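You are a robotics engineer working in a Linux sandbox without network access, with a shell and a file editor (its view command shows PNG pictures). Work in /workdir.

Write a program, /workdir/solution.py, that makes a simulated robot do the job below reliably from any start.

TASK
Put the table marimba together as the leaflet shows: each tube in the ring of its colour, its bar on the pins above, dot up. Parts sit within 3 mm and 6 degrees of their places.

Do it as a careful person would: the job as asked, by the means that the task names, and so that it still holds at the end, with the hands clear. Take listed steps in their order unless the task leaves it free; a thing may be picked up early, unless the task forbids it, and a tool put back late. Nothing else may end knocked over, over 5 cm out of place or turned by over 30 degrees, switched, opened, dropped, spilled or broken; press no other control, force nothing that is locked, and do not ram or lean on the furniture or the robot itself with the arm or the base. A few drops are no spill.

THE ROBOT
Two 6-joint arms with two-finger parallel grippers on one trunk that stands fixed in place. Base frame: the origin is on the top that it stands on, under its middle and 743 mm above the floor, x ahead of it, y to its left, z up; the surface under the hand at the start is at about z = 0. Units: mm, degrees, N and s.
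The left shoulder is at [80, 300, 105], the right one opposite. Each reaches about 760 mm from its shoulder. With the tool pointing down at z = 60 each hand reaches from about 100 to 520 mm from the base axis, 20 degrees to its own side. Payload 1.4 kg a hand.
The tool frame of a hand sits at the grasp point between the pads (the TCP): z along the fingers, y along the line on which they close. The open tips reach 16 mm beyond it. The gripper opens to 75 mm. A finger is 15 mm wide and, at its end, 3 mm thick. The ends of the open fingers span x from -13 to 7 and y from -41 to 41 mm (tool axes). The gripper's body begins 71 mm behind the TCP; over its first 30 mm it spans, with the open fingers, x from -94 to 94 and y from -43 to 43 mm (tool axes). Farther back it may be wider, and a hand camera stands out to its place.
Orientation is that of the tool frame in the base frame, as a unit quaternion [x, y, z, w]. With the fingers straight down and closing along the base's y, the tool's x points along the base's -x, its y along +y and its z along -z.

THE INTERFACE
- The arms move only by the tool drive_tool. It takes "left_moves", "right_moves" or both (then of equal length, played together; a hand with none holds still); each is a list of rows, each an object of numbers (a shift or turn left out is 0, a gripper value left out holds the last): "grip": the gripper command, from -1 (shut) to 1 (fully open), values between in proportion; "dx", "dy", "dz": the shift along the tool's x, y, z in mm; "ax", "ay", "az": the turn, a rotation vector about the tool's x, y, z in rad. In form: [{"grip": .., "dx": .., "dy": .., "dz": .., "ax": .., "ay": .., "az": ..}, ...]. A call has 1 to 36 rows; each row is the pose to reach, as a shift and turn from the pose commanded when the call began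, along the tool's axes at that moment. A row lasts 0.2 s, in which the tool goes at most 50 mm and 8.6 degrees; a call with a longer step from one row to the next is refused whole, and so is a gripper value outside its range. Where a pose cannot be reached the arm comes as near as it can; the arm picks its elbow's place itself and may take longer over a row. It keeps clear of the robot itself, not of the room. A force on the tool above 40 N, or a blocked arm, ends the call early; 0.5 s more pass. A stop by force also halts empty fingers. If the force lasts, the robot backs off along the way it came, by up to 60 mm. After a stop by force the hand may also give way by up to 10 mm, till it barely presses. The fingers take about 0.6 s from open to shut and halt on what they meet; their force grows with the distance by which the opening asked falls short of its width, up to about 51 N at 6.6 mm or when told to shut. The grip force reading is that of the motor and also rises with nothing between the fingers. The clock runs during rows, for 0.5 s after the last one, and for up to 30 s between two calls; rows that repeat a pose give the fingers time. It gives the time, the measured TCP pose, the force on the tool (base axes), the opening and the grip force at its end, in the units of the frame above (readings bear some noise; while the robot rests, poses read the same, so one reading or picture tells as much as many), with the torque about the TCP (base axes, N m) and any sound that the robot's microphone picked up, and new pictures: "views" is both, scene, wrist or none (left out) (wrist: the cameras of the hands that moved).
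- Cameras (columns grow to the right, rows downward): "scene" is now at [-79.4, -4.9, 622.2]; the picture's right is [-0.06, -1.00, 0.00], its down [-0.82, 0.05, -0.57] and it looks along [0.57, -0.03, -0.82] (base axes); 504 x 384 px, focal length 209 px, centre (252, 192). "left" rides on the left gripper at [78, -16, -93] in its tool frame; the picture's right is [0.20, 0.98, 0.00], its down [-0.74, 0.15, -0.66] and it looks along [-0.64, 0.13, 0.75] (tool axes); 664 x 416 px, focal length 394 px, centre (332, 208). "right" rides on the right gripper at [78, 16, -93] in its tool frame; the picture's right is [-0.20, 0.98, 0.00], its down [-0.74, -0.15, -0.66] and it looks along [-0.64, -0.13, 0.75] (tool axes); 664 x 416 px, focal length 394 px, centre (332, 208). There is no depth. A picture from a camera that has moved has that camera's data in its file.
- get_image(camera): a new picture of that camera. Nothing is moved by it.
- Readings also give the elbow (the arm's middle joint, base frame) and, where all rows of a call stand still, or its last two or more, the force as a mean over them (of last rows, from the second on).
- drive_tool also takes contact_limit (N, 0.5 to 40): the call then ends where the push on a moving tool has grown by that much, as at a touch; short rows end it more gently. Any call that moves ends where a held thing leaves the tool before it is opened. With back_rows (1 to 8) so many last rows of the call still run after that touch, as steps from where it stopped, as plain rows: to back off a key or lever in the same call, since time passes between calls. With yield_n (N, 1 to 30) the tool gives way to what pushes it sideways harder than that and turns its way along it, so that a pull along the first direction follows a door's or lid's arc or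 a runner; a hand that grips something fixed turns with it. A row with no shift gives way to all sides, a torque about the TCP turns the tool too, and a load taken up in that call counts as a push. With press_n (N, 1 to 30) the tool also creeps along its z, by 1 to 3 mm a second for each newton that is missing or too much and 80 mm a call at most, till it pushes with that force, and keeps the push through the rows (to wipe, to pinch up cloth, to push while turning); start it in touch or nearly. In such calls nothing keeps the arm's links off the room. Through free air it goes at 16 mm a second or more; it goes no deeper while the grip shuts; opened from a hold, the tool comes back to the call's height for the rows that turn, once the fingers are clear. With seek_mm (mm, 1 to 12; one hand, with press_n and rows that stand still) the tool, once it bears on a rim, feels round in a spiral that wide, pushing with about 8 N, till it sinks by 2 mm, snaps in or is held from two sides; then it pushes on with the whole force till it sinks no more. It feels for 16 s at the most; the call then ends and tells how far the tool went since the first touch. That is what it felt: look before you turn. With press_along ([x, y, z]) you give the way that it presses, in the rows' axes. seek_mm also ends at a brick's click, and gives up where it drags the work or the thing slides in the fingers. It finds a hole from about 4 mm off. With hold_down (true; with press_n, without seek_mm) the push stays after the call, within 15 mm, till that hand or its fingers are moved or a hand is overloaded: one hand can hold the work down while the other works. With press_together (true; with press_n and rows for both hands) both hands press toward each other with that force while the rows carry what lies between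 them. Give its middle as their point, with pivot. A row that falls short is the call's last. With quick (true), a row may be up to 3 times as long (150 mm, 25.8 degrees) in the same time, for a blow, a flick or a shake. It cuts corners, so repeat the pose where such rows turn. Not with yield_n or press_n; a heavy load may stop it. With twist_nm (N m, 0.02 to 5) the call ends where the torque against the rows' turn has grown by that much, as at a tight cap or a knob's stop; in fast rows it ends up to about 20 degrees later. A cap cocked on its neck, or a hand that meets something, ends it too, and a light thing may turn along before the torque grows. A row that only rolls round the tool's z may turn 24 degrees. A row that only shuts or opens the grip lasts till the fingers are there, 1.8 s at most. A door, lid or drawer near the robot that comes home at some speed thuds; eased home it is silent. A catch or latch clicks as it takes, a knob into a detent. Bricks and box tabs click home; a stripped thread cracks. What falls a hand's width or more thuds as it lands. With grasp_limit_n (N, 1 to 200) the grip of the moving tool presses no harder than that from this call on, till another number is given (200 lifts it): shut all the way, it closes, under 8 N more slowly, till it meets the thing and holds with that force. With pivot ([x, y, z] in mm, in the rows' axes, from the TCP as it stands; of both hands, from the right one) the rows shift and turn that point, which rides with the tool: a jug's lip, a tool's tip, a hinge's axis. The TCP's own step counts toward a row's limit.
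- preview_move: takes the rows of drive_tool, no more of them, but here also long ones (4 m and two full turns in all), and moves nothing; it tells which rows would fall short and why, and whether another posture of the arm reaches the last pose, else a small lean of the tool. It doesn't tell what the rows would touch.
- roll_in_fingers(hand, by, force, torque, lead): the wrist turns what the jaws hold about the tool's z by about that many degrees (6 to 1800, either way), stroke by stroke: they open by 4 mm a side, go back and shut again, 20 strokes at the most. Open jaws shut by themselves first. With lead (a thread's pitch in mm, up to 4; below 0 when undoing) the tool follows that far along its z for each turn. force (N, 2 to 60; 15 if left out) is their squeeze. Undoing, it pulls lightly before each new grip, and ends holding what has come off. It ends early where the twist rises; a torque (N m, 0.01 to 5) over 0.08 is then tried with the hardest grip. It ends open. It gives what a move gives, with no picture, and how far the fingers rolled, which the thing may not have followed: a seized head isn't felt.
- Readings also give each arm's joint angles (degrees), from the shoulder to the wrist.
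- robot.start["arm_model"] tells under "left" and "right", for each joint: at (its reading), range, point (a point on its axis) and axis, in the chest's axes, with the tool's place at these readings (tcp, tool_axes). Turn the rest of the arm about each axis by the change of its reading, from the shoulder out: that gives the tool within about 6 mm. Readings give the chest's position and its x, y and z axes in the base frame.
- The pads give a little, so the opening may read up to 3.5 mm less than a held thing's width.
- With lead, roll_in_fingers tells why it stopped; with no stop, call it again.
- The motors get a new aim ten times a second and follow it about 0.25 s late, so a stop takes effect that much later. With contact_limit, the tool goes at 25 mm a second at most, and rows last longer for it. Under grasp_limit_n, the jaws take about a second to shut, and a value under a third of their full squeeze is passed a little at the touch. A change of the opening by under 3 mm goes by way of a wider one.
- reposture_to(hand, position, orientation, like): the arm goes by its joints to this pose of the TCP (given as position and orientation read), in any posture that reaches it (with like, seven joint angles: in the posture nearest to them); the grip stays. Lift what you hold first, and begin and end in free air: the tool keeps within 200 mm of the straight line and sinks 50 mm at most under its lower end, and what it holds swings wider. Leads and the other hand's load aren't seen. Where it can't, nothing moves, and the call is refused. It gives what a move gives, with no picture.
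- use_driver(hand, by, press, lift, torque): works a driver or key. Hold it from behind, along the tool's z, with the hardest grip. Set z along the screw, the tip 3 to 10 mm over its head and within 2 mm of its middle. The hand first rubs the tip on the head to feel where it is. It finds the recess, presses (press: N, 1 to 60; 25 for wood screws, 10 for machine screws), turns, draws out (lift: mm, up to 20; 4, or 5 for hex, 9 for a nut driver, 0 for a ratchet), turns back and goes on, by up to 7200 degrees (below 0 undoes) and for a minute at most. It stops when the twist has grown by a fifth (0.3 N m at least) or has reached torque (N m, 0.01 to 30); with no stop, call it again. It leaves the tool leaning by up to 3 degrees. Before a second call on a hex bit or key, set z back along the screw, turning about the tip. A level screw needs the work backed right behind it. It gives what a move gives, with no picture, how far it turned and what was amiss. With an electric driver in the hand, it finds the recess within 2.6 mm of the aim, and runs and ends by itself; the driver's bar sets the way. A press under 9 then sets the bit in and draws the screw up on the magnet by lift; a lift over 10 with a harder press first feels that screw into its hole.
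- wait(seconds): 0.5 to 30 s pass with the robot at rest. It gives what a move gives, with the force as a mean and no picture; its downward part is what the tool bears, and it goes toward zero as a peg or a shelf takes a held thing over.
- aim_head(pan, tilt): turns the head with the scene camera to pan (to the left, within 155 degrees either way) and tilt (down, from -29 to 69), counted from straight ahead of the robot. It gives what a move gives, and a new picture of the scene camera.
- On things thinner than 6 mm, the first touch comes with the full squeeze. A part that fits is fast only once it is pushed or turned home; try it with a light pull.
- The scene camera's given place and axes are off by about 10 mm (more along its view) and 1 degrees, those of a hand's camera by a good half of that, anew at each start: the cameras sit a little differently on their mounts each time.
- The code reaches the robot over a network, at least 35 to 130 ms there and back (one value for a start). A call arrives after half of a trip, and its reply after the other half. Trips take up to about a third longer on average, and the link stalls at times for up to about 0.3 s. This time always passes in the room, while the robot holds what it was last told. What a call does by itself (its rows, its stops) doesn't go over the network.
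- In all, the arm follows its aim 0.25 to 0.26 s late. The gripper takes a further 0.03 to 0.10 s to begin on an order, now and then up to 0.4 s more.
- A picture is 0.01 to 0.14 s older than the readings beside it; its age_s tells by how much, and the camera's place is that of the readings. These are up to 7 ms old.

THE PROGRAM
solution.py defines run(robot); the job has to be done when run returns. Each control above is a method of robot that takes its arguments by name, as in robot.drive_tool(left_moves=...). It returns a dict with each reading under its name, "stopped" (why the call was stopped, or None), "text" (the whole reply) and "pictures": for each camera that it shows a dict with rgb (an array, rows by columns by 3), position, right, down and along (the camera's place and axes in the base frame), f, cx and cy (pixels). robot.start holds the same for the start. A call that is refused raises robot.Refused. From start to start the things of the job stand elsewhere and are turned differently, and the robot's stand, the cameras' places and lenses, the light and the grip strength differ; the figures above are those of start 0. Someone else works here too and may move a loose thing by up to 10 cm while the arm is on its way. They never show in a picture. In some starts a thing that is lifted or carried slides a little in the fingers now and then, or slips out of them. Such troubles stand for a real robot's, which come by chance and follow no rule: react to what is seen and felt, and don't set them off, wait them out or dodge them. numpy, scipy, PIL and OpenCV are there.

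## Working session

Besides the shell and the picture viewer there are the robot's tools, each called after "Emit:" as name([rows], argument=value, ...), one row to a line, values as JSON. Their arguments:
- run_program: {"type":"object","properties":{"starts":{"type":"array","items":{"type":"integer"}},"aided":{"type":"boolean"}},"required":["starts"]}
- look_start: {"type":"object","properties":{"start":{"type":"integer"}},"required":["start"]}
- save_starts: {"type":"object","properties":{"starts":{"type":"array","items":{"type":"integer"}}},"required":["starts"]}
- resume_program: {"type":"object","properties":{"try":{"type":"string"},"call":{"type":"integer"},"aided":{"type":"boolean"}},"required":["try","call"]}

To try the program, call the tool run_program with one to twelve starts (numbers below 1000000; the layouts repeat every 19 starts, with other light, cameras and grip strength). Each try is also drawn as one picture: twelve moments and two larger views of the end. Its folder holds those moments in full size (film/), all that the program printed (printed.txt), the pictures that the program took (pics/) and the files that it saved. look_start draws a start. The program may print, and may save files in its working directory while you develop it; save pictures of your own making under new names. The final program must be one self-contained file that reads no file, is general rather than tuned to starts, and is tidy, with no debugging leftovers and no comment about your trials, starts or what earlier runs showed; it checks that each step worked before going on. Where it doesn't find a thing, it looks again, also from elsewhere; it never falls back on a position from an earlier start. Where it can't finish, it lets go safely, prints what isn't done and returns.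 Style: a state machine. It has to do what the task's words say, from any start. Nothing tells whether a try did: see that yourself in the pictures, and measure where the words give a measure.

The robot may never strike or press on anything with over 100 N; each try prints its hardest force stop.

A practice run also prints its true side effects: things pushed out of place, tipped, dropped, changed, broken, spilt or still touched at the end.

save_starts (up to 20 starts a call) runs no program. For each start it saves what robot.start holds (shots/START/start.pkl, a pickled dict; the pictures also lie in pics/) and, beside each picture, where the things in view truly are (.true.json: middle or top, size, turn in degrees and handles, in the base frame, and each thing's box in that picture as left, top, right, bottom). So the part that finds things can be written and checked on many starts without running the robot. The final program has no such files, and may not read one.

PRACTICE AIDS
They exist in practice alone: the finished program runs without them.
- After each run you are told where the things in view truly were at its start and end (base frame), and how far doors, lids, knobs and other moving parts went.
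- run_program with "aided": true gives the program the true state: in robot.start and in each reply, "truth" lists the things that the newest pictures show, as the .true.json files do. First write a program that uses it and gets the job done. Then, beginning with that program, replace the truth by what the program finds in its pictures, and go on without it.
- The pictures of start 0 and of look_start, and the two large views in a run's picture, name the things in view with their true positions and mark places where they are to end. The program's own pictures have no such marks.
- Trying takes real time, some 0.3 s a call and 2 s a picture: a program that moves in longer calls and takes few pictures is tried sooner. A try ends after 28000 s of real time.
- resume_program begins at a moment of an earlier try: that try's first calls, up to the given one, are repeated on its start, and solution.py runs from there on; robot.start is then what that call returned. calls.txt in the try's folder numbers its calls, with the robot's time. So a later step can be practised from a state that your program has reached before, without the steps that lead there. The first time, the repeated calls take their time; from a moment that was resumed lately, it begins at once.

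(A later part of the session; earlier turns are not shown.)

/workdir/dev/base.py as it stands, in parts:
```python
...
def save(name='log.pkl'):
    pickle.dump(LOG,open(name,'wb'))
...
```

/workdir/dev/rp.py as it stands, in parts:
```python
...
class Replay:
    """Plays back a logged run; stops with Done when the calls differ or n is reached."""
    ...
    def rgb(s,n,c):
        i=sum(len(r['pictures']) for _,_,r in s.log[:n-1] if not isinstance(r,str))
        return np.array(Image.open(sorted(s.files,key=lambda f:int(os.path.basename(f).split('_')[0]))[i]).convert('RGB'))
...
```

```bash
cd /workdir; cat src/60_workplace.py src/65_planner.py
```

```text
# ---------------------------------------------------------------- keeping track of everything

View = namedtuple("View", "camera picture")


class Workplace:
    """The arms, the things and the table, as far as the pictures have shown them."""

    def __init__(self, robot):
        self.robot, self.belief = robot, Belief()
        self.arms = [Arm(robot, side, self.belief) for side in ("left", "right")]
        self.head = Body(self.belief)
        self.scene_camera = Body(self.belief, self.head, covariance=spread((8, 8, 14), 1.1))
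        self.frame = Frame(self.belief)
        self.parts = [kind(self.belief, i) for kind in (Tube, Bar) for i in range(5)]
        self.things = [self.frame] + self.parts
        self.table, self.fences, self.scenes = Table(), None, []
        self.footholds = [(0, 0, 0)] + [arm.chain.foot for arm in self.arms]

    def other(self, arm):
        return self.arms[arm is self.arms[0]]

    def loose(self):
        """The parts that are not yet in the frame, in the leaflet's order."""
        return [part for part in self.parts if part not in self.frame.seated]

    def solids(self, *but):
        return [solid for thing in self.things if thing not in but for solid in thing.obstacles()]

    def obstacles(self, arm, *but):
        """All that the arm has to keep clear of, with the other arm taken as parked."""
        other = self.other(arm)
        return MAST + self.fences + arm_solids(other, other.PARKED) + self.solids(arm.load, *but)

    def hand_view(self, arm):
        picture = arm.picture()
        return View(arm.camera, picture.but(self.mask(arm.camera, picture, MAST + arm_solids(self.other(arm)))))

    def scene_view(self, pan, tilt):
        picture = Picture(self.robot.aim_head(pan=pan, tilt=tilt)["pictures"]["scene"])
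        self.head.local = picture.told
        robot = MAST[:-1] + [solid for arm in self.arms for solid in arm_solids(arm)]
        self.scenes.append(picture.but(self.mask(self.scene_camera, picture, robot)))
        return View(self.scene_camera, self.scenes[-1])

    @staticmethod
    def mask(camera, picture, solids, border=0):
        return picture.covered(inverse(camera.place()), [corners(solid) for solid in solids], border)

    def map_table(self):
        """Draws the table anew from the newest scene pictures."""
        self.table = Table()
        for picture in self.scenes:
            self.head.local = picture.told
            self.add_to_map(View(self.scene_camera, picture))

    def add_to_map(self, view):
        """Enters what a view shows of the table, leaving out what is known to stand on it."""
        self.table.read(view.picture.but(self.mask(*view, self.solids(), 4)), view.camera.place())

    def prospects(self):
        """For each cell of the table's grid, how likely a lost part is to be there."""
        table, grid = self.table, self.table.GRID
        top = table.top(np.array(self.footholds)) | ~table.seen
        near = np.any([np.linalg.norm(grid - arm.chain.foot, axis=-1) < 640 for arm in self.arms], axis=0)
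        fixed = MAST + self.fences + [solid for arm in self.arms for solid in arm_foot(arm)]
        free = (clearance(grid + 12 * Z, fixed + self.solids()) > 18) & (grid[..., 0] > -20)
        likely = np.where(table.seen, np.where(table.bare, 0.004, np.where(table.wooden, 1.0, 0.1)), 0.1)
        haunts = [np.exp(-0.5 * (np.linalg.norm((grid - part.last_seen[:3, 3])[..., :2], axis=-1) / 130) ** 2)
                  for part in self.parts if not part.found and part.last_seen is not None]
        return cv2.blur(likely * (top & near & free) * (1 + 20 * sum(haunts)), (3, 3))

    def shape(self, thing):
        """The thing's edges that nothing else hides, as a function of the eye."""
        others = moved(inverse(thing.place()), self.solids(thing))

        def visible(eye):
            model = thing.edges(eye)
            return chosen(model, ~hidden(eye, model.points + 2 * unit(eye - model.points), others, 0.5))
        return visible

    def track(self, view, thing, least=GOOD_FIT):
        """Fits the thing where it is expected or close by. True if it is there, None if too little shows to tell."""
        camera, picture = view
        T, _, covariance = self.belief.expect(camera, thing)
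        shape = self.shape(thing)
        uv, _, weight, _ = picture.trace(shape(inverse(T)[:3, 3]), T)
        shown = picture.open_at(uv) & (weight > 0)
        if weight[shown].sum() < ENOUGH_EDGES:
            return None
        telling = shown.sum() > 0.3 * len(thing.edges(inverse(T)[:3, 3]).points)
        fit = picture.find(shape, T, covariance)
        change = to_twist(fit.pose @ inverse(T))
        strained = change @ np.linalg.solve(covariance, change) > 25
        if telling and (strained or fit.quality < 0.88):
            loose = picture.find(shape, T, covariance + carried(T, thing.slack()))
            if loose.quality > least + 0.1 and loose.support > (0.95 if strained else 1.12) * fit.support:
                if np.linalg.norm(loose.pose[:3, 3] - T[:3, 3]) > 25 and not thing.shows_its_colour(picture, loose.pose):
                    return False
                thing.doubt(thing.slack())
                fit, strained = loose, False
        if strained or fit.quality < least or fit.support < ENOUGH_EDGES / 2:
            return False if telling else None
        self.belief.learn(camera, thing, fit)
        return True

    def track_load(self, view, part):
        """Fits a held part, which may have slid or swung between the pads."""
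        held = part.local
        part.doubt(spread(0.15, 0.15))
        if self.track(view, part):
            return True
        for swing in (20, -20, 40, -40, 60, -60):
            part.put(part.parent, pose(8 * Z) @ turned(Y, swing) @ pose(-8 * Z) @ held, part.slack())
            if self.track(view, part, SURE_FIT):
                return True
        part.put(part.parent, held, part.slack() / 4)
        return False

    def confirm(self, view, thing, guesses, least=SURE_FIT, parent=None):
        """Takes the best of the guesses at a lost thing for its pose, if its edges are there."""
        def assume(guess):
            thing.put(parent, guess, resting(guess, 25, 6) if parent is None else spread(4, 4))

        before, fits = (thing.parent, thing.local), []
        for guess in guesses:
            assume(guess)
            T, _, covariance = self.belief.expect(view.camera, thing)
            fit = view.picture.refine(self.shape(thing), T, T, covariance, (9, 7, 5, 3, 2, 2))
            if fit.quality > least and fit.support > ENOUGH_EDGES and thing.shows_its_colour(view.picture, fit.pose):
                fits.append((fit, guess))
        thing.parent, thing.local = before
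        if fits:
            fit, guess = max(fits, key=lambda pair: pair[0].quality ** 3 * pair[0].support)
            assume(guess)
            self.belief.learn(view.camera, thing, fit)
            thing.found = True
            self.footholds.append(thing.place()[:3, 3])
        return thing.found

    def find_frame(self, view, least=GOOD_FIT):
        covered = [part.index for part in self.frame.seated if isinstance(part, Bar)]
        self.frame.lose()
        return self.confirm(view, self.frame, spot_frame(view.picture, view.camera.place(), covered), least)

    def find_parts(self, view):
        """Looks for the lost parts wherever the picture shows no known thing, and in their seats."""
        camera, known = view.camera.place(), self.solids()
        picture = view.picture.but(self.mask(*view, known))
        for spot, kind in ((spot_tubes, Tube), (spot_bars, Bar)):
            lost = [part for part in self.parts if isinstance(part, kind) and not part.found]
            spotted = list(spot(picture, camera)) if lost else []
            for part in lost:
                self.confirm(view, part, [guess for index, guess in spotted if index == part.index])
        for part in self.parts:
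            if not part.found and part.last_seen is not None:
                if not self.confirm(view, part, part.fallen(picture, camera)):
                    self.confirm(view, part, [part.seat], parent=self.frame)

    def scan(self, view):
        """Checks all that the picture shows, and looks in it for what is missing."""
        if self.track(view, self.frame) is False and not self.find_frame(view):
            raise Trouble("the frame is not where it was")
        for part in self.loose():
            free = part.found and part.parent in (None, self.frame)
            if free and self.well_seen(view, part) and self.track(view, part) is False:
                part.lose()
        self.find_parts(view)

    def well_seen(self, view, part):
        eye, points = view.camera.place()[:3, 3], part.place()[None, :3, 3]
        return (sharpness(view.camera.place(), view.picture, points)[0] > 0.3
                and not hidden(eye, points, self.solids(part), 10)[0])


# An errand takes a part with the tool at approach (the part's axes) to a spot on the table or, for None, its seat.
Errand = namedtuple("Errand", "cost part arm grasp approach spot")
# A drag leads the frame through poses with the tool at grasp (the frame's axes).
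Drag = namedtuple("Drag", "cost arm grasp poses")
DEAD_END = 200.0
NO_ERRAND, NO_DRAG = Errand(np.inf, *[None] * 5), Drag(np.inf, *[None] * 3)


def cheapest(options):
    return min(options, key=lambda option: option.cost)


class Planner:
    """Chooses arms, grasps, spots and viewpoints. Costs tell how awkward they are."""

    HAND_POINTS = np.array([(0, 0, 0), (-90, 0, -70), (0, 60, -70)], float)

    def __init__(self, work):
        self.work, self.rng = work, np.random.default_rng(0)
        self.snags = []

    def picking(self, arm, part, place, *ignored, slanted=True):
        """For each grasp: the cost of taking the part from a place, and the tool's best pose in the part's axes."""
        obstacles = self.work.obstacles(arm, part, *ignored)
        best, approaches = np.full(len(part.grasps), np.inf), part.grasps.copy()
        for slant, slant_cost in part.slants if slanted else part.slants[:1]:
            index = np.flatnonzero(best > slant_cost + 1)
            centres = pose(part.grasps[index, :3, 3])
            tools = part.spins[:, None] @ centres @ slant @ inverse(centres) @ part.grasps[index]
            at = place @ tools
            stretch = np.array([at, at @ pose(-STAND_OFF * Z), pose(30 * Z) @ at])
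            costs = stretch_costs(arm, stretch, obstacles, part.opening(slant)) + slant_cost
            for snag in self.snags:
                apart = np.linalg.norm(apply(at, self.HAND_POINTS) - apply(snag, self.HAND_POINTS), axis=-1).max(axis=-1)
                costs += 25 * np.exp(-(apart / 35) ** 2)
            better = costs.min(axis=0) < best[index]
            best[index[better]] = costs.min(axis=0)[better]
            approaches[index[better]] = tools[costs.argmin(axis=0), np.arange(len(index))][better]
        return best, approaches

    def seating(self, arm, part, grasps, frame, rough=False):
        """For each grasp: the cost of seating the part, and its best spin."""
        at = frame @ part.seat @ part.spins[:, None] @ grasps
        stretch = np.array([pose((part.entry + HOVER) * Z) @ at, pose(part.release(grasps)[:, None] * Z) @ at])
        obstacles = None
        if not rough:
            earlier = self.work.parts[:self.work.parts.index(part)]
            inside = [solid for other in earlier for solid in moved(other.seat, other.solids)] + Frame.solids
            obstacles = self.work.obstacles(arm, self.work.frame, part, *earlier) + moved(frame, inside)
        costs = stretch_costs(arm, stretch, obstacles, RELEASE_OPENING, -1.0) + (tilt_of(grasps) / 25) ** 2
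        if not rough:
            lens = arm.outlook()
            Q = apply(inverse(stretch[0] @ arm.camera.local) @ frame, LANDMARKS)
            costs += 6 * np.exp(-(lens.open_at(lens.project(Q)) & (Q[..., 2] > 30)).sum(axis=-1) / 3)
        return costs.min(axis=0), part.spins[costs.argmin(axis=0)]

    def seat_costs(self, part, frame, rough=False):
        return np.array([self.seating(arm, part, part.grasps, frame, rough)[0] for arm in self.work.arms]) + part.grasp_costs

    def direct(self, part):
        """The errand that takes the part straight to its seat."""
        seats, options = self.seat_costs(part, self.work.frame.place()), [NO_ERRAND]
        for arm, seat in zip(self.work.arms, seats):
            costs, approaches = self.picking(arm, part, part.place())
            g = (costs + seat).argmin()
            options.append(Errand(costs[g] + seat[g], part, arm, part.grasps[g], approaches[g], None))
        return cheapest(options)

    def free_spots(self, part, rests, avoid):
        """Poses for the part on bare table, always drawn in the same order, and how crowded each is."""
        work, table, rng = self.work, self.work.table, np.random.default_rng(0)
        room = table.room(table.seen & ~table.bare) * table.within(np.array(work.footholds))
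        cells = rng.permutation(table.GRID.reshape(-1, 3))
        yaws, ways = rng.uniform(0, 360, len(cells)), rng.integers(len(rests), size=len(cells))
        index = np.flatnonzero(table.at(table.bare & (room > 35), cells))[:2000]
        spots = flat_pose(*cells[index].T, yaws[index]) @ rests[ways[index]]
        points = apply(spots, part.balls[:, :3])
        obstacles = MAST + work.fences + work.solids(part) + avoid + [s for arm in work.arms for s in arm_foot(arm)]
        gaps = (clearance(points, obstacles, 110.0) - part.balls[:, 3]).min(axis=1)
        free = (gaps > 30) & (table.at(room, points).min(axis=1) > 30)
        return spots[free], 3 * np.clip(1 - gaps[free] / 90, 0, 1)

    def relay(self, part, frame, avoid):
        """The first errand on the easiest way, by spots on the table, to the seat in the frame at that pose."""
        arms, best = self.work.arms, NO_ERRAND
        picks = [self.picking(arm, part, part.place()) for arm in arms]
        first = np.array([costs for costs, _ in picks]) + part.grasp_costs / 2
        seats = self.seat_costs(part, frame)
        spots, crowding = self.free_spots(part, part.rests[:1] if part.upright() else part.rests, avoid)
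        holds = []
        for n in range(1, min(len(spots), 240) + 1):
            if np.isinf(first.min()) or best.cost < 12 + n / 5:
                break
            holds.append([self.picking(arm, part, spots[n - 1], slanted=False)[0] for arm in arms])
            if n % 40 == 0 or n == len(spots):
                there = np.array(holds).reshape(n, -1)
                hops = np.array([(there + costs + np.tile(part.grasp_costs, 2) / 2).min(axis=1) for costs in there]) + 6
                onward = np.minimum((there + seats.ravel()).min(axis=1), DEAD_END) + crowding[:n]
                for _ in range(3):
                    onward = np.minimum(onward, (hops + onward).min(axis=1) + crowding[:n])
                costs = first + np.array(holds) + onward[:, None, None]
                k, a, g = np.unravel_index(costs.argmin(), costs.shape)
                best = Errand(costs[k, a, g], part, arms[a], part.grasps[g], picks[a][1][g], spots[k])
        return best

    def make_room(self, part):
        """The errand that takes away a neighbour which keeps both hands from the part."""
        for other in sorted(self.work.loose(), key=lambda p: np.linalg.norm(p.place()[:2, 3] - part.place()[:2, 3]))[1:4]:
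            if any(np.isfinite(self.picking(arm, part, part.place(), other)[0].min()) for arm in self.work.arms):
                return self.relay(other, self.work.frame.place(), [cylinder(*part.place()[:2, 3], 0, 100, 120)])
        return NO_ERRAND

    def setting_down(self, arm, spot):
        """The pose for what the arm holds: the spot if that can be reached, else a free one, else where it came from."""
        part = arm.load
        spots, costs = (values[:120] for values in self.free_spots(part, part.rests, []))
        costs = costs + 10 * (spots[:, 2, 2] < 0.9)
        if spot is not None:
            spots, costs = np.r_[[spot], spots], np.r_[-20, costs]
        places = spots[:, None] @ part.spins
        at = places @ inverse(part.local)
        stretch = np.array([at, at @ pose(-40 * Z), pose(30 * Z) @ at])
        costs = stretch_costs(arm, stretch, self.work.obstacles(arm), PICK_OPENING) + costs[:, None]
        if not np.isfinite(costs).any():
            return part.last_seen
        return places[np.unravel_index(costs.argmin(), costs.shape)]

    def reach_cost(self, frame):
        """How awkward the worst of the seats that are left would be with the frame at that pose."""
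        loose = self.work.loose()
        bars = [part for part in loose if isinstance(part, Bar)]
        return max(self.seat_costs(part, frame, rough=True).min() for part in {loose[0], *bars[::2], loose[-1]})

    def swept(self, poses):
        return [solid for T in poses for solid in moved(T, [box((-END_OUT, -END_HALF, 0), (END_OUT, END_HALF, PIN_Z))])]

    def in_the_way(self, poses):
        """The parts that the frame would meet."""
        first, later = self.swept(poses[:1]), self.swept(poses[1:])
        gaps = {part: [(clearance(apply(part.place(), part.balls[:, :3]), solids) - part.balls[:, 3]).min()
                       for solids in (first, later)] for part in self.work.loose()}
        return [part for part, (now, then) in gaps.items() if then < min(20, now - 3)]

    def drag(self):
        """The least pull at an end board that brings every seat within easy reach."""
        work, table, start = self.work, self.work.table, self.work.frame.place()
        room = table.room(table.seen & ~table.bare)
        fixed = MAST + work.fences + [solid for arm in work.arms for solid in arm_foot(arm)]
        best = NO_DRAG
        for end, swerve in itertools.product((1, -1), range(-105, 106, 15)):
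            poses = trail(start, end, yaw_of(start) + 90 * (1 - end) + swerve, 15)
            points = apply(poses, FOOTPRINT)
            gaps = np.minimum(clearance(points, fixed), table.at(room, points)).min(axis=1)
            grasps = np.array([flat_pose(end * HANDLE, 0, 0, side) @ pinch(0 * Z, pitch, 0 * Z)
                               for side in (90, -90) for pitch in range(-20, 41, 10)])
            grasps = pose((SHELF_Z + 2.5 - tip_height(grasps))[:, None] * Z) @ grasps
            for n in range(2, len(poses)):
                stretch = np.r_[poses[:n + 1, None] @ grasps, poses[[0, n], None] @ grasps @ pose(-35 * Z)]
                obstacles = [work.obstacles(arm, work.frame, *work.frame.seated) for arm in work.arms]
                holds = np.array([stretch_costs(arm, stretch, solids, BOARD_OPENING) for arm, solids in zip(work.arms, obstacles)])
                cost = holds.min() / 2 + n / 4 + abs(swerve) / 90 + 1.5 * len(self.in_the_way(poses[:n + 1]))
                if gaps[n] < min(22, gaps[0] - 6) or cost >= best.cost:
                    break
                a, g = np.unravel_index(holds.argmin(), holds.shape)
                best = cheapest([best, Drag(cost + 2 * self.reach_cost(poses[n]), work.arms[a], grasps[g], poses[:n + 1])])
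        return best

    def candidate_paths(self, arm, goal):
        """The straight way and many that rise or swerve, the shortest first; a load is best kept level, low and in the open."""
        ends, n = np.array([arm.q, goal]), 400
        sizes = np.r_[0, self.rng.uniform(0.05, 1, n - 1)][:, None, None]
        rises = self.rng.uniform((0, -40, -30, -20, 0, 0), (0, 0, 20, 10, 0, 0), (n, 2, 6))
        swerves = self.rng.normal(size=(n, 3, 6)) * (10, 15, 15, 15, 20, 20)
        swerves *= self.rng.random((n, 3, 1)) < [[0.2], [0.5], [0.2]]
        vias = ends + sizes * rises
        vias = np.stack([vias[:, 0], vias.mean(axis=1), vias[:, 1]], axis=1) + sizes * swerves
        vias = np.clip(vias, np.minimum(arm.chain.low + 3, ends.min(axis=0)), np.maximum(arm.chain.high - 3, ends.max(axis=0)))
        paths = np.concatenate([np.tile(ends[0], (n, 1, 1)), vias, np.tile(ends[1], (n, 1, 1))], axis=1)
        costs = travel_cost(paths[:, 1:], paths[:, :-1]).sum(axis=1) + sway(arm, vias).max(axis=1)
        if arm.load:
            points = arm.tool(vias)[..., :3, 3]
            costs += (points[..., 2] / 4 - clearance(points, self.work.fences, 170.0) / 2).mean(axis=1)
        return paths[np.argsort(costs)]

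    def path(self, arm, goal):
        """Postures that lead to the goal clear of everything and above whatever may be on the table, or None."""
        obstacles, ends = self.work.obstacles(arm), np.array([arm.q, goal])
        standing = [TUBE_LENGTHS[part.index] for part in self.work.loose() if isinstance(part, Tube) and part is not arm.load]
        end_gaps, end_heights = room_for(arm, ends, obstacles, arm.opening, arm.load)
        paths = self.candidate_paths(arm, goal)
        for wanted, slope, floor in ((30, 0.2, 20 + max([35] + standing)), (15, 0.05, 40)):
            for path in paths:
                q = densified(path, 2.5)
                if arm.chain.margin(q).min() < min(2.0, arm.chain.margin(ends).min()) - 0.1:
                    continue
                tips = arm.tool(q)[:, :3, 3]
                away = np.linalg.norm(tips[:, None] - tips[[0, -1]], axis=2)
                gaps, heights = room_for(arm, q, obstacles, arm.opening, arm.load)
                if (np.all(gaps > np.minimum(wanted, (end_gaps - 3 + slope * away).min(axis=1)))
                        and np.all(heights > np.minimum(floor, (end_heights - 3 + 2 * slope * away).min(axis=1)))):
                    return path[1:]
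        return None

    def lookouts(self, arm, points, weights, then=None, roll=(-110, 110), height=135.0):
        """Safe postures from which the hand's camera sees much of the points, best first: (gain, posture)."""
        q = self.rng.uniform((-115, -45, 25, 10, 35, roll[0]), (130, 55, 140, 85, 145, roll[1]), (5000, 6))
        if then is not None:
            q[2000:] = then + self.rng.normal(size=(3000, 6)) * (12, 18, 18, 20, 20, 30)
        q = q[(arm.chain.margin(q) > 3) & (np.abs(arm.chain.tool(q)[:, 2, 3] - height - 130) < 130) & (sway(arm, q) < 22)]
        cameras = arm.tool(q) @ arm.camera.local
        seen = sharpness(cameras, arm.outlook(), points)
        detours = travel_cost(arm.q, q) / 1000 + (0 if then is None else travel_cost(q, then) / 120)
        order = np.argsort(-(seen @ weights) * np.exp(-detours))[:400]
        obstacles = self.work.obstacles(arm)
        gaps, heights = room_for(arm, q[order], obstacles, arm.opening, arm.load)
        order = order[(gaps > 40) & (heights > height)][:30]
        screens = MAST + moved(self.work.frame.place(), FRAME_SOLIDS) + arm_foot(arm)
        gains = [(seen[i] * ~hidden(cameras[i, :3, 3], points, screens)) @ weights * np.exp(-detours[i]) for i in order]
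        return sorted(zip(gains, q[order]), key=lambda option: -option[0])
```

```bash
cd /workdir; cat dev/log.py; grep -n -B12 -A3 "does not show" runs/024_start6/trace.txt | head -120
```

```text
import pickle as _pk, time as _tm, traceback as _tb
class _Rec:
    def __init__(s, robot):
        s.r=robot; s.start=robot.start; s.Refused=robot.Refused; s.log=[]; s.truth={t['name']:t for t in robot.start.get('truth',[])}; s.t=0; s.fresh=set()
    def __getattr__(s,name):
        def call(**kw):
            try: r=getattr(s.r,name)(**kw)
            except s.r.Refused as e:
                s.log.append((name,kw,str(e))); raise
            s.log.append((name,kw,{**r,'pictures':{c:{k:v for k,v in p.items() if k!='rgb'} for c,p in r['pictures'].items()}}))
            if r['pictures']:
                s.truth.update({t['name']:t for t in r.get('truth',[])}); s.fresh={t['name'] for t in r.get('truth',[])}
            s.t=r.get('time',s.t); s.last=r
            return r
        return call
def _tname(th): return 'marimba frame' if isinstance(th,Frame) else COLOURS[th.index]+('-collared tube' if isinstance(th,Tube) else '-dotted bar')
_LINES=[]
_print=print
def _say(*a): _LINES.append(' '.join(map(str,a)))
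def _instrument(job,rec):
    def where(): return f'[{len(rec.log)} {rec.t:.0f}s]'
    def wrapstate(name):
        f=getattr(Job,name)
        def g():
            t=_tm.process_time(); _say(where(),name, *(describe() if name in('fetch',) else ()))
            try: return f(job)
            finally:
                if _tm.process_time()-t>15: _say(f'      cpu {_tm.process_time()-t:.0f}')
        g.__name__=name; setattr(job,name,g)
    def describe():
        e=job.errand; return (e.part.name,e.arm.side,f'cost {e.cost:.1f} pitch {angle_between(e.grasp[:3,2],-Z):.0f}', 'seat' if e.spot is None else f'spot {e.spot[:2,3].round()}')
    for n in 'wake survey calibrate search choose drag_frame fetch set_down seat verify inspect recover rescue right_up'.split():
        if hasattr(Job,n): wrapstate(n)
    w=job.work; tr=w.track; cf=w.confirm
    def err(th):
        t=rec.truth.get(_tname(th))
        if not t: return ''
        c=apply(th.place(),(0,0,81 if th is w.frame else -(TUBE_LENGTHS[th.index] if isinstance(th,Tube) else 15)/2)); d=c-t['centre']
        y='' if isinstance(th,Tube) else f" yaw {wrap(yaw_of(th.place())-t['yaw']-(0 if th is w.frame else 90),180):.1f}"
        return f"err {d.round(1)}{y}"
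    learn=w.belief.learn; st={}
    def l2(cam,th,fit): st['fit']=fit; return learn(cam,th,fit)
    w.belief.learn=l2
    def track(view,th,*a,**k):
        st.clear(); r=tr(view,th,*a,**k); f=st.get('fit')
        if r is not None or th is w.frame: _say('    ',where(),'track',th.name,r,f'q {f.quality:.2f} s {f.support:.0f}' if f else '',err(th))
        return r
    def confirm(view,th,*a,**k):
        st.clear(); r=cf(view,th,*a,**k); f=st.get('fit')
        if r: _say('    ',where(),'FOUND',th.name,f'q {f.quality:.2f} s {f.support:.0f}' if f else '',err(th))
        return r
    tl=w.track_load
    def track_load(view,part):
        b=part.local; r=tl(view,part); d=np.linalg.norm(apply(part.local,(0,0,-7))-apply(b,(0,0,-7))); a=angle_between(part.local[:3,2],b[:3,2])
        if d>3 or a>3 or not r: _say('!!',where(),f'SLID {part.name} {d:.1f} mm {a:.1f} deg',r); _print(f'slid {part.name} {d:.0f}mm {a:.0f}deg',r)
        return r
    w.track=track; w.confirm=confirm; w.track_load=track_load
    g=globals()
    def p(*a):
        _say('!!',where(),*a)
        if 'is in place' not in a[0]: _print(where(),' '.join(a).replace('; the commanded pose is now the measured one','').replace('the held thing left the tool','DROP')[:130])
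    g['print']=p
def run(robot):
    rec=_Rec(robot); job=Job(rec); _instrument(job,rec)
    try: job.run()
    except Exception:
        _say(_tb.format_exc()); _print(_tb.format_exc()[-900:])
    finally:
        open('trace.txt','w').write('\n'.join(_LINES)+'\n'); _pk.dump((robot.start,rec.log),open('log.pkl','wb'))
42-     [30 144s] track red tube True q 0.82 s 111 err [-2.7  0.4 -0.2]
43-     [30 144s] track frame None  err [-4.5 -1.9 -0.1] yaw 0.5
44-     [31 147s] track red tube True q 0.80 s 109 err [-3.  -0.7  0.4]
45-     [31 147s] track frame True q 0.94 s 158 err [-4.5 -2.  -0.1] yaw 0.5
46-     [32 150s] track red tube True q 0.80 s 108 err [-4.5 -2.4 -0. ]
47-     [32 150s] track frame None  err [-4.5 -2.  -0.1] yaw 0.5
48-     [33 153s] track red tube True q 0.81 s 109 err [-3.5 -0.9  1. ]
49-     [33 153s] track frame True q 0.85 s 122 err [-4.4 -2.1 -0.1] yaw 0.5
50-     [34 156s] track red tube True q 0.79 s 107 err [-4.  -2.6  0.2]
51-     [34 156s] track frame None  err [-4.4 -2.1 -0.1] yaw 0.5
52-     [35 159s] track red tube True q 0.79 s 108 err [-4.6 -3.2  0.5]
53-     [35 159s] track frame True q 0.85 s 198 err [-4.4 -2.  -0.1] yaw 0.5
54:!! [35 159s] seat: the seat of the red tube does not show
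55-[35 159s] recover
56-[35 159s] set_down
57-     [35 159s] track red tube True q 0.78 s 106 err [-4.1 -2.2  0.6]
--
68-     [52 197s] track red tube True q 0.82 s 110 err [-4.1  0.4 -0.4]
69-     [52 197s] track frame None  err [-5.1 -1.8 -0.2] yaw 0.4
70-     [53 201s] track red tube True q 0.80 s 106 err [-3.5 -1.   0. ]
71-     [53 201s] track frame True q 0.86 s 212 err [-5.  -1.9 -0.2] yaw 0.4
72-     [54 204s] track red tube True q 0.83 s 112 err [-4.2 -0.1  0.3]
73-     [54 204s] track frame None  err [-5.  -1.9 -0.2] yaw 0.4
74-     [55 207s] track red tube True q 0.81 s 107 err [-6.  -3.2  0.7]
75-     [55 207s] track frame True q 0.85 s 131 err [-5.  -1.9 -0.2] yaw 0.4
76-     [56 209s] track red tube True q 0.83 s 112 err [-3.4  1.2  0.3]
77-     [56 209s] track frame None  err [-5.  -1.9 -0.2] yaw 0.4
78-     [57 213s] track red tube True q 0.78 s 106 err [-4.8  0.4 -0.1]
79-     [57 213s] track frame True q 0.82 s 137 err [-5.  -2.  -0.2] yaw 0.4
80:!! [57 213s] seat: the seat of the red tube does not show
81-[57 213s] recover
82-[57 213s] set_down
83-     [57 213s] track red tube True q 0.78 s 106 err [-5.3 -1.2  0.7]
--
93-     [72 249s] track red tube True q 0.84 s 116 err [-3.4  0.   0.6]
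94-     [72 249s] track frame None  err [-5.3 -1.8 -0.2] yaw 0.4
95-     [73 252s] track red tube True q 0.80 s 108 err [-5.6 -2.5  0.6]
96-     [73 252s] track frame True q 0.88 s 130 err [-5.4 -1.8 -0.2] yaw 0.4
97-     [74 254s] track red tube True q 0.85 s 116 err [-3.1 -0.   0.6]
98-     [74 254s] track frame None  err [-5.4 -1.8 -0.2] yaw 0.4
99-     [75 258s] track red tube True q 0.79 s 107 err [-6.1 -3.2  0.3]
100-     [75 258s] track frame True q 0.93 s 303 err [-5.4 -1.8 -0.2] yaw 0.4
101-     [76 260s] track red tube True q 0.86 s 118 err [-3.6  0.9 -0.2]
102-     [76 260s] track frame None  err [-5.4 -1.8 -0.2] yaw 0.4
103-     [77 263s] track red tube True q 0.79 s 107 err [-6.1 -2.7  1.2]
104-     [77 263s] track frame True q 0.85 s 131 err [-5.4 -1.8 -0.2] yaw 0.4
105:!! [77 263s] seat: the seat of the red tube does not show
106-[77 263s] recover
107-[77 263s] set_down
108-     [77 263s] track red tube True q 0.79 s 107 err [-5.6 -2.1  1. ]
--
120-     [93 299s] track red tube True q 0.85 s 115 err [-3.5 -0.3  0.5]
121-     [93 299s] track frame None  err [-5.1 -1.9 -0.1] yaw 0.4
122-     [94 302s] track red tube True q 0.76 s 103 err [-5.3 -2.4  0.3]
123-     [94 302s] track frame True q 0.91 s 175 err [-5.1 -2.  -0.1] yaw 0.4
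124-     [95 304s] track red tube True q 0.81 s 110 err [-3.6  0.5  0.5]
125-     [95 304s] track frame None  err [-5.1 -2.  -0.1] yaw 0.4
126-     [96 308s] track red tube True q 0.84 s 113 err [-4.6 -2.5  1.1]
127-     [96 308s] track frame True q 0.95 s 289 err [-5.1 -1.9 -0.1] yaw 0.4
128-     [97 312s] track red tube True q 0.84 s 114 err [-3.4 -0.1 -0.2]
129-     [97 312s] track frame None  err [-5.1 -1.9 -0.1] yaw 0.4
130-     [98 315s] track red tube True q 0.82 s 111 err [-6.1 -3.4  0.2]
131-     [98 315s] track frame True q 0.94 s 322 err [-5.2 -2.  -0.2] yaw 0.4
132:!! [98 315s] seat: the seat of the red tube does not show
133-[98 315s] recover
134-[98 315s] set_down
135-     [98 315s] track red tube True q 0.82 s 111 err [-4.8 -2.3  0.7]
--
145-     [116 352s] track red tube True q 0.83 s 113 err [-4.3 -0.2  0.4]
146-     [116 352s] track frame None  err [-5.4 -2.1 -0.2] yaw 0.4
147-     [117 355s] track red tube True q 0.76 s 103 err [-4.3  1.6  0.9]
148-     [117 355s] track frame True q 0.87 s 209 err [-5.3 -2.1 -0.2] yaw 0.4
149-     [118 358s] track red tube True q 0.83 s 112 err [-6.  -2.9  1. ]
150-     [118 358s] track frame None  err [-5.3 -2.1 -0.2] yaw 0.4
151-     [119 361s] track red tube True q 0.80 s 110 err [-4.  -1.4  0.4]
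152-     [119 361s] track frame True q 0.88 s 104 err [-5.3 -2.1 -0.2] yaw 0.4
153-     [120 364s] track red tube True q 0.82 s 111 err [-5.1 -2.7  0.6]
154-     [120 364s] track frame None  err [-5.3 -2.1 -0.2] yaw 0.4
155-     [121 366s] track red tube True q 0.79 s 109 err [-5.6 -3.7  1. ]
156-     [121 366s] track frame True q 0.94 s 130 err [-5.4 -2.1 -0.2] yaw 0.4
157:!! [121 366s] seat: the seat of the red tube does not show
158-[121 366s] recover
159-[121 366s] set_down
160-     [121 366s] track red tube True q 0.79 s 109 err [-4.6 -2.8  1.2]
```

```bash
cd /workdir; grep -n -B10 -A3 "do not get around" runs/024_start7/trace.txt | cut -c1-220 | head -90; cat dev/rp.py dev/calls.py
```

```text
207-[255 693s] verify
208-     [255 693s] track frame True q 0.68 s 193 err [11.6  2.  -0.2] yaw 0.0
209-     [255 693s] track yellow bar True q 0.93 s 98 err [12.5  1.3 -0.9] yaw -0.0
210-!! [255 693s] The yellow bar is in place.
211-[255 693s] choose
212-[255 693s] fetch green bar left cost 8.7 pitch 15 seat
213-     [257 706s] track frame None  err [11.6  2.  -0.2] yaw 0.0
214-     [257 706s] track green bar True q 0.75 s 78 err [11.8  0.3 -0.4] yaw 0.1
215-     [258 709s] track green bar True q 0.99 s 128 err [11.7  0.4 -0.4] yaw 0.1
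216-     [263 714s] track green bar True q 0.97 s 140 err [11.7  0.4 -0.4] yaw 0.1
217:!! [264 715s] fetch: the fingers do not get around the green bar
218-[264 715s] recover
219-[264 715s] survey
220-     [266 724s] track frame True q 0.78 s 71 err [11.6  2.  -0.2] yaw 0.0
221-[266 724s] choose
222-[266 724s] fetch green bar left cost 10.7 pitch 20 seat
223-     [268 737s] track frame None  err [11.6  2.  -0.2] yaw 0.0
224-     [268 737s] track green bar True q 0.81 s 80 err [11.8  0.4 -0.4] yaw 0.1
225-     [269 740s] track green bar True q 0.84 s 77 err [11.9  0.5 -0.4] yaw 0.1
226-     [274 745s] track green bar True q 0.89 s 92 err [11.8  0.5 -0.4] yaw 0.1
227:!! [275 746s] fetch: the fingers do not get around the green bar
228-[275 746s] recover
229-[275 746s] survey
230-     [278 764s] track frame True q 0.78 s 70 err [11.6  2.  -0.2] yaw 0.0
231-[278 764s] choose
232-[278 764s] fetch green bar left cost 10.7 pitch 20 seat
233-     [279 773s] track frame None  err [11.6  2.  -0.2] yaw 0.0
234-     [279 773s] track green bar True q 0.75 s 82 err [11.7  0.5 -0.4] yaw 0.1
235-     [280 776s] track green bar True q 0.99 s 102 err [11.9  0.4 -0.4] yaw 0.1
236-     [285 781s] track green bar True q 0.92 s 111 err [12.   0.4 -0.4] yaw 0.1
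237:!! [286 782s] fetch: the fingers do not get around the green bar
238-[286 782s] recover
239-[288 784s] survey
240-     [290 793s] track frame True q 0.78 s 71 err [11.6  2.  -0.2] yaw 0.1
241-[290 793s] choose
242-[290 793s] fetch green bar left cost 15.0 pitch 15 seat
243-     [292 806s] track frame None  err [11.6  2.  -0.2] yaw 0.1
244-     [292 806s] track green bar True q 0.86 s 76 err [12.1  0.4 -0.5] yaw 0.1
245-     [293 809s] track green bar True q 0.89 s 113 err [12.1  0.4 -0.4] yaw 0.1
246-     [298 814s] track green bar True q 0.90 s 136 err [12.2  0.4 -0.4] yaw 0.1
247:!! [299 815s] fetch: the fingers do not get around the green bar
248-[299 815s] recover
249-!! [303 830s] Not in place: green bar, blue bar
from lib import *
from PIL import Image
class Done(BaseException): pass
class Replay:
    """Plays back a logged run; stops with Done when the calls differ or n is reached."""
    class Refused(Exception): pass
    def __init__(s,run,upto=10**9):
        s.dir=glob.glob(f'/workdir/runs/{run}*')[0]; s.start,s.log=pickle.load(open(s.dir+'/log.pkl','rb')); s.n=0; s.upto=upto
        s.truth={t['name']:t for t in s.start.get('truth',[])}
        s.files=sorted(glob.glob(s.dir+'/pics/*.png')); s.files=[f for f in s.files if not os.path.basename(f).startswith('000')]; s.k=0
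    def __getattr__(s,name):
        def call(**kw):
            if s.n>=min(s.upto,len(s.log)): raise Done('end')
            n,k,r=s.log[s.n]
            if n!=name: raise Done(f'differs at {s.n}: {n} vs {name}')
            s.n+=1
            if isinstance(r,str): raise s.Refused(r)
            r=dict(r); r['pictures']={c:{**p,'rgb':s.rgb(s.n,c)} for c,p in r['pictures'].items()}
            s.truth.update({t['name']:t for t in r.get('truth',[])}); s.last=r
            return r
        return call
    def rgb(s,n,c):
        i=sum(len(r['pictures']) for _,_,r in s.log[:n-1] if not isinstance(r,str))
        return np.array(Image.open(sorted(s.files,key=lambda f:int(os.path.basename(f).split('_')[0]))[i]).convert('RGB'))
def replay(run,upto,hook=None):
    """The job as it stood when it was about to make call upto+1."""
    R=Replay(run,upto); job=Job(R)
    if hook: hook(job,R)
    try: job.run()
    except Done as e: print('replay:',e,R.n)
    return job,R
def overlay(w,view,things,s=2):
    im=None
    for th in things:
        T=w.belief.expect(view.camera,th)[0]; im=draw(view.picture,w.shape(th)(inverse(T)[:3,3]),T,im,s)
    return im
from rp import *
R=Replay(sys.argv[1]); a,b=int(sys.argv[2]),int(sys.argv[3])
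for i in range(a,b+1):
    n,kw,r=R.log[i-1]
    if isinstance(r,str) or "time" not in r: print(i,n,r if isinstance(r,str) else ""); continue
    s='left' if 'left_moves' in kw or kw.get('camera')=='left' else 'right'
    print(i,n,s,len(kw.get(s+'_moves',[])),f"t{r['time']:.1f}",np.array(r[s+'_position']),'F',np.array(r[s+'_contact_force']),'w',r[s+'_gripper_width'],'g',r[s+'_gripper_force'],r['stopped'] or '',[l for l in r['text'].split('\n') if 'sound' in l.lower() or 'thud' in l.lower()] or '')
```

```bash
cd /workdir/dev; PYTHONPATH=. python calls.py 024_start7 257 265; PYTHONPATH=. python - <<'E'
from rp import *
R=Replay('024_start7')
for i in (263,264,275,286,299):
    print(i,R.log[i-1][2]['text'][:500].replace('\n',' | '))
    print(R.log[i-1][2]['left_joint angles'])
for i in (258,263):
    pass
im=[R.rgb(i,list(R.log[i-1][2]['pictures'])[0]) for i in (258,263)]
R6=Replay('024_start6')
im+=[R6.rgb(i,list(R6.log[i-1][2]['pictures'])[0]) for i in (30,32)]
Image.fromarray(np.vstack([np.hstack(im[:2]),np.hstack(im[2:])])).save('/workdir/view/a.png')
E
```

```text
Traceback (most recent call last):
  File "/workdir/dev/calls.py", line 1, in <module>
    from rp import *
  File "/workdir/dev/rp.py", line 1, in <module>
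    from lib import *
  File "/workdir/dev/lib.py", line 4, in <module>
    exec(compile(_src,'/workdir/dev/_all.py','exec'),globals()); open('/workdir/dev/_all.py','w').write(_src)
    ~~~~^^^^^^^^^^^^^^^^^^^^^^^^^^^^^^^^^^^^^^^^^^^^^^^^^^^^^^^
  File "/workdir/dev/_all.py", line 10, in <module>
    import cv2
ModuleNotFoundError: No module named 'cv2'
Traceback (most recent call last):
  File "<stdin>", line 1, in <module>
  File "/workdir/dev/rp.py", line 1, in <module>
    from lib import *
  File "/workdir/dev/lib.py", line 4, in <module>
    exec(compile(_src,'/workdir/dev/_all.py','exec'),globals()); open('/workdir/dev/_all.py','w').write(_src)
    ~~~~^^^^^^^^^^^^^^^^^^^^^^^^^^^^^^^^^^^^^^^^^^^^^^^^^^^^^^^
  File "/workdir/dev/_all.py", line 10, in <module>
    import cv2
ModuleNotFoundError: No module named 'cv2'
```

View /workdir/view/a.png

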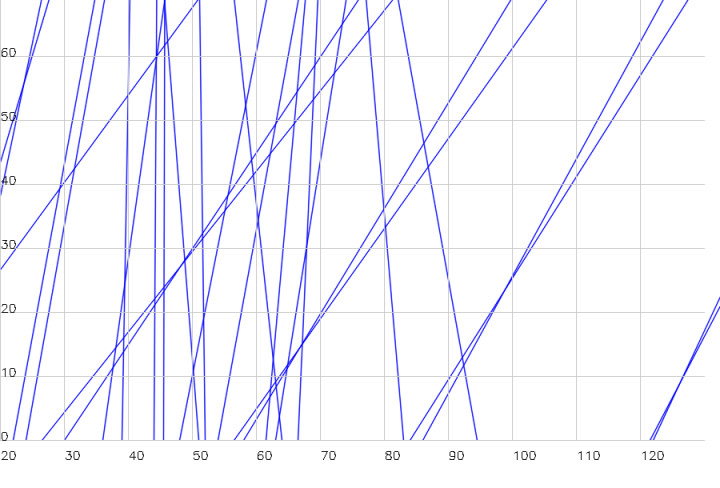

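```bash
cd /workdir/dev; echo $PYTHONPATH; python calls.py 024_start7 257 265; cat > t1.py <<'E'
from rp import *
R=Replay('024_start7')
for i in (263,264,275,286,299):
    print(i,R.log[i-1][2]['text'][:400].replace('\n',' | '))
    print(R.log[i-1][2]['left_joint angles'])
im=[R.rgb(i,list(R.log[i-1][2]['pictures'])[0]) for i in (258,263)]
R6=Replay('024_start6')
im+=[R6.rgb(i,list(R6.log[i-1][2]['pictures'])[0]) for i in (30,32)]
Image.fromarray(np.vstack([np.hstack(im[:2]),np.hstack(im[2:])])).save('/workdir/view/a.png')
E
python t1.py
```

```text
257 drive_tool left 25 t706.4 [  47.1 -113.8  176.7] F [-1.4  1.8 -1.8] w 74.9 g 0.1  
258 drive_tool left 8 t709.1 [  86.7 -153.6   94.9] F [-0.3  1.8 -0.8] w 50.0 g 0.0  
259 drive_tool left 5 t710.7 [  79.8 -157.5   70.9] F [-0.2 -1.3  0.2] w 50.0 g 0.0  
260 drive_tool left 4 t711.7 [  80.1 -157.1   71. ] F [-0.3  0.5  0.1] w 50.0 g 0.0  
261 drive_tool left 4 t712.7 [  79.1 -156.9   68.2] F [ 0.1 -0.2 -0.2] w 50.0 g 0.0  
262 drive_tool left 4 t713.8 [  79.5 -157.3   68.2] F [-0.4 -0.3 -0.1] w 50.0 g 0.1  
263 get_image 
264 drive_tool left 5 t715.0 [  79.4 -157.3   68.3] F [ 0.5 -1.2  0.6] w 50.0 g 0.0  
265 drive_tool left 29 t722.6 [257.  394.5 314.6] F [-0.1 -0.1 -0.6] w 50.0 g 0.1  
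263 takenTraceback (most recent call last):
  File "/workdir/dev/t1.py", line 5, in <module>
    print(R.log[i-1][2]['left_joint angles'])
          ~~~~~~~~~~~~~^^^^^^^^^^^^^^^^^^^^^
KeyError: 'left_joint angles'
```

View /workdir/view/a.png

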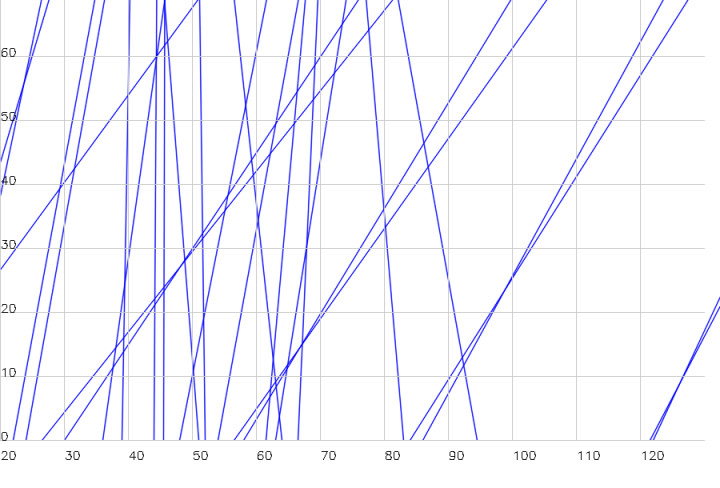

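```bash
cd /workdir/dev; cat > t1.py <<'E'
from rp import *
R=Replay('024_start7')
for i in (259,260,264,275,286,299):
    print(i,R.log[i-1][2]['text'][:300].replace('\n',' | '))
    print(R.log[i-1][2]['left_joint angles'])
im=[R.rgb(i,list(R.log[i-1][2]['pictures'])[0]) for i in (258,263)]
R6=Replay('024_start6')
im+=[R6.rgb(i,list(R6.log[i-1][2]['pictures'])[0]) for i in (30,32)]
Image.fromarray(np.vstack([np.hstack(im[:2]),np.hstack(im[2:])])).save('/workdir/view/b.png')
E
python t1.py
```

```text
259 time: 710.7 | left_position: [79.8, -157.5, 70.9] | left_orientation: [0.071, 0.989, -0.052, -0.122] | left_contact_force: [-0.2, -1.3, 0.2] | left_moment: [0.02, 0.0, -0.07] | left_gripper_width: 50.0 | left_gripper_force: 0.0 | left_joint angles: [77.0, 45.2, 0.0, 57.8, 75.4, 74.7, 69.1] | left_elbow: [106.7, 97.
[77.0, 45.2, 0.0, 57.8, 75.4, 74.7, 69.1]
260 time: 711.7 | left_position: [80.1, -157.1, 71.0] | left_orientation: [0.07, 0.989, -0.051, -0.121] | left_contact_force: [-0.3, 0.5, 0.1] | left_moment: [0.03, 0.01, -0.02] | left_gripper_width: 50.0 | left_gripper_force: 0.0 | left_joint angles: [77.0, 45.2, 0.0, 57.6, 75.6, 74.9, 69.1] | left_elbow: [106.7, 97.2
[77.0, 45.2, 0.0, 57.6, 75.6, 74.9, 69.1]
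264 time: 715.0 | left_position: [79.4, -157.3, 68.3] | left_orientation: [0.071, 0.989, -0.052, -0.121] | left_contact_force: [0.5, -1.2, 0.6] | left_moment: [-0.02, -0.03, 0.0] | left_gripper_width: 50.0 | left_gripper_force: 0.0 | left_joint angles: [77.1, 45.1, 0.0, 58.4, 74.8, 74.9, 69.2] | left_elbow: [104.5, 98.
[77.1, 45.1, 0.0, 58.4, 74.8, 74.9, 69.2]
275 time: 745.7 | left_position: [84.4, -160.7, 67.1] | left_orientation: [0.982, -0.069, -0.165, 0.051] | left_contact_force: [0.4, -2.0, -0.2] | left_moment: [0.03, 0.0, 0.03] | left_gripper_width: 50.0 | left_gripper_force: 0.1 | left_joint angles: [85.0, 39.1, 0.0, 64.3, 73.6, 70.3, -102.5] | left_elbow: [75.6, 111
[85.0, 39.1, 0.0, 64.3, 73.6, 70.3, -102.5]
286 time: 782.0 | left_position: [70.3, -157.0, 61.1] | left_orientation: [0.051, 0.981, -0.056, 0.178] | left_contact_force: [-0.5, 0.0, 0.4] | left_moment: [0.02, 0.02, 0.02] | left_gripper_width: 49.8 | left_gripper_force: 0.0 | left_joint angles: [90.7, 36.6, 0.0, 70.0, 65.8, 110.2, 83.4] | left_elbow: [59.6, 122.4
[90.7, 36.6, 0.0, 70.0, 65.8, 110.2, 83.4]
299 time: 815.0 | left_position: [97.8, -161.7, 62.7] | left_orientation: [0.984, -0.047, 0.139, 0.102] | left_contact_force: [-0.5, -1.5, 0.2] | left_moment: [-0.01, -0.03, -0.01] | left_gripper_width: 50.0 | left_gripper_force: 0.0 | left_joint angles: [96.5, 33.0, 0.0, 81.5, 54.4, 106.6, -90.7] | left_elbow: [37.5, 
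[96.5, 33.0, 0.0, 81.5, 54.4, 106.6, -90.7]
```

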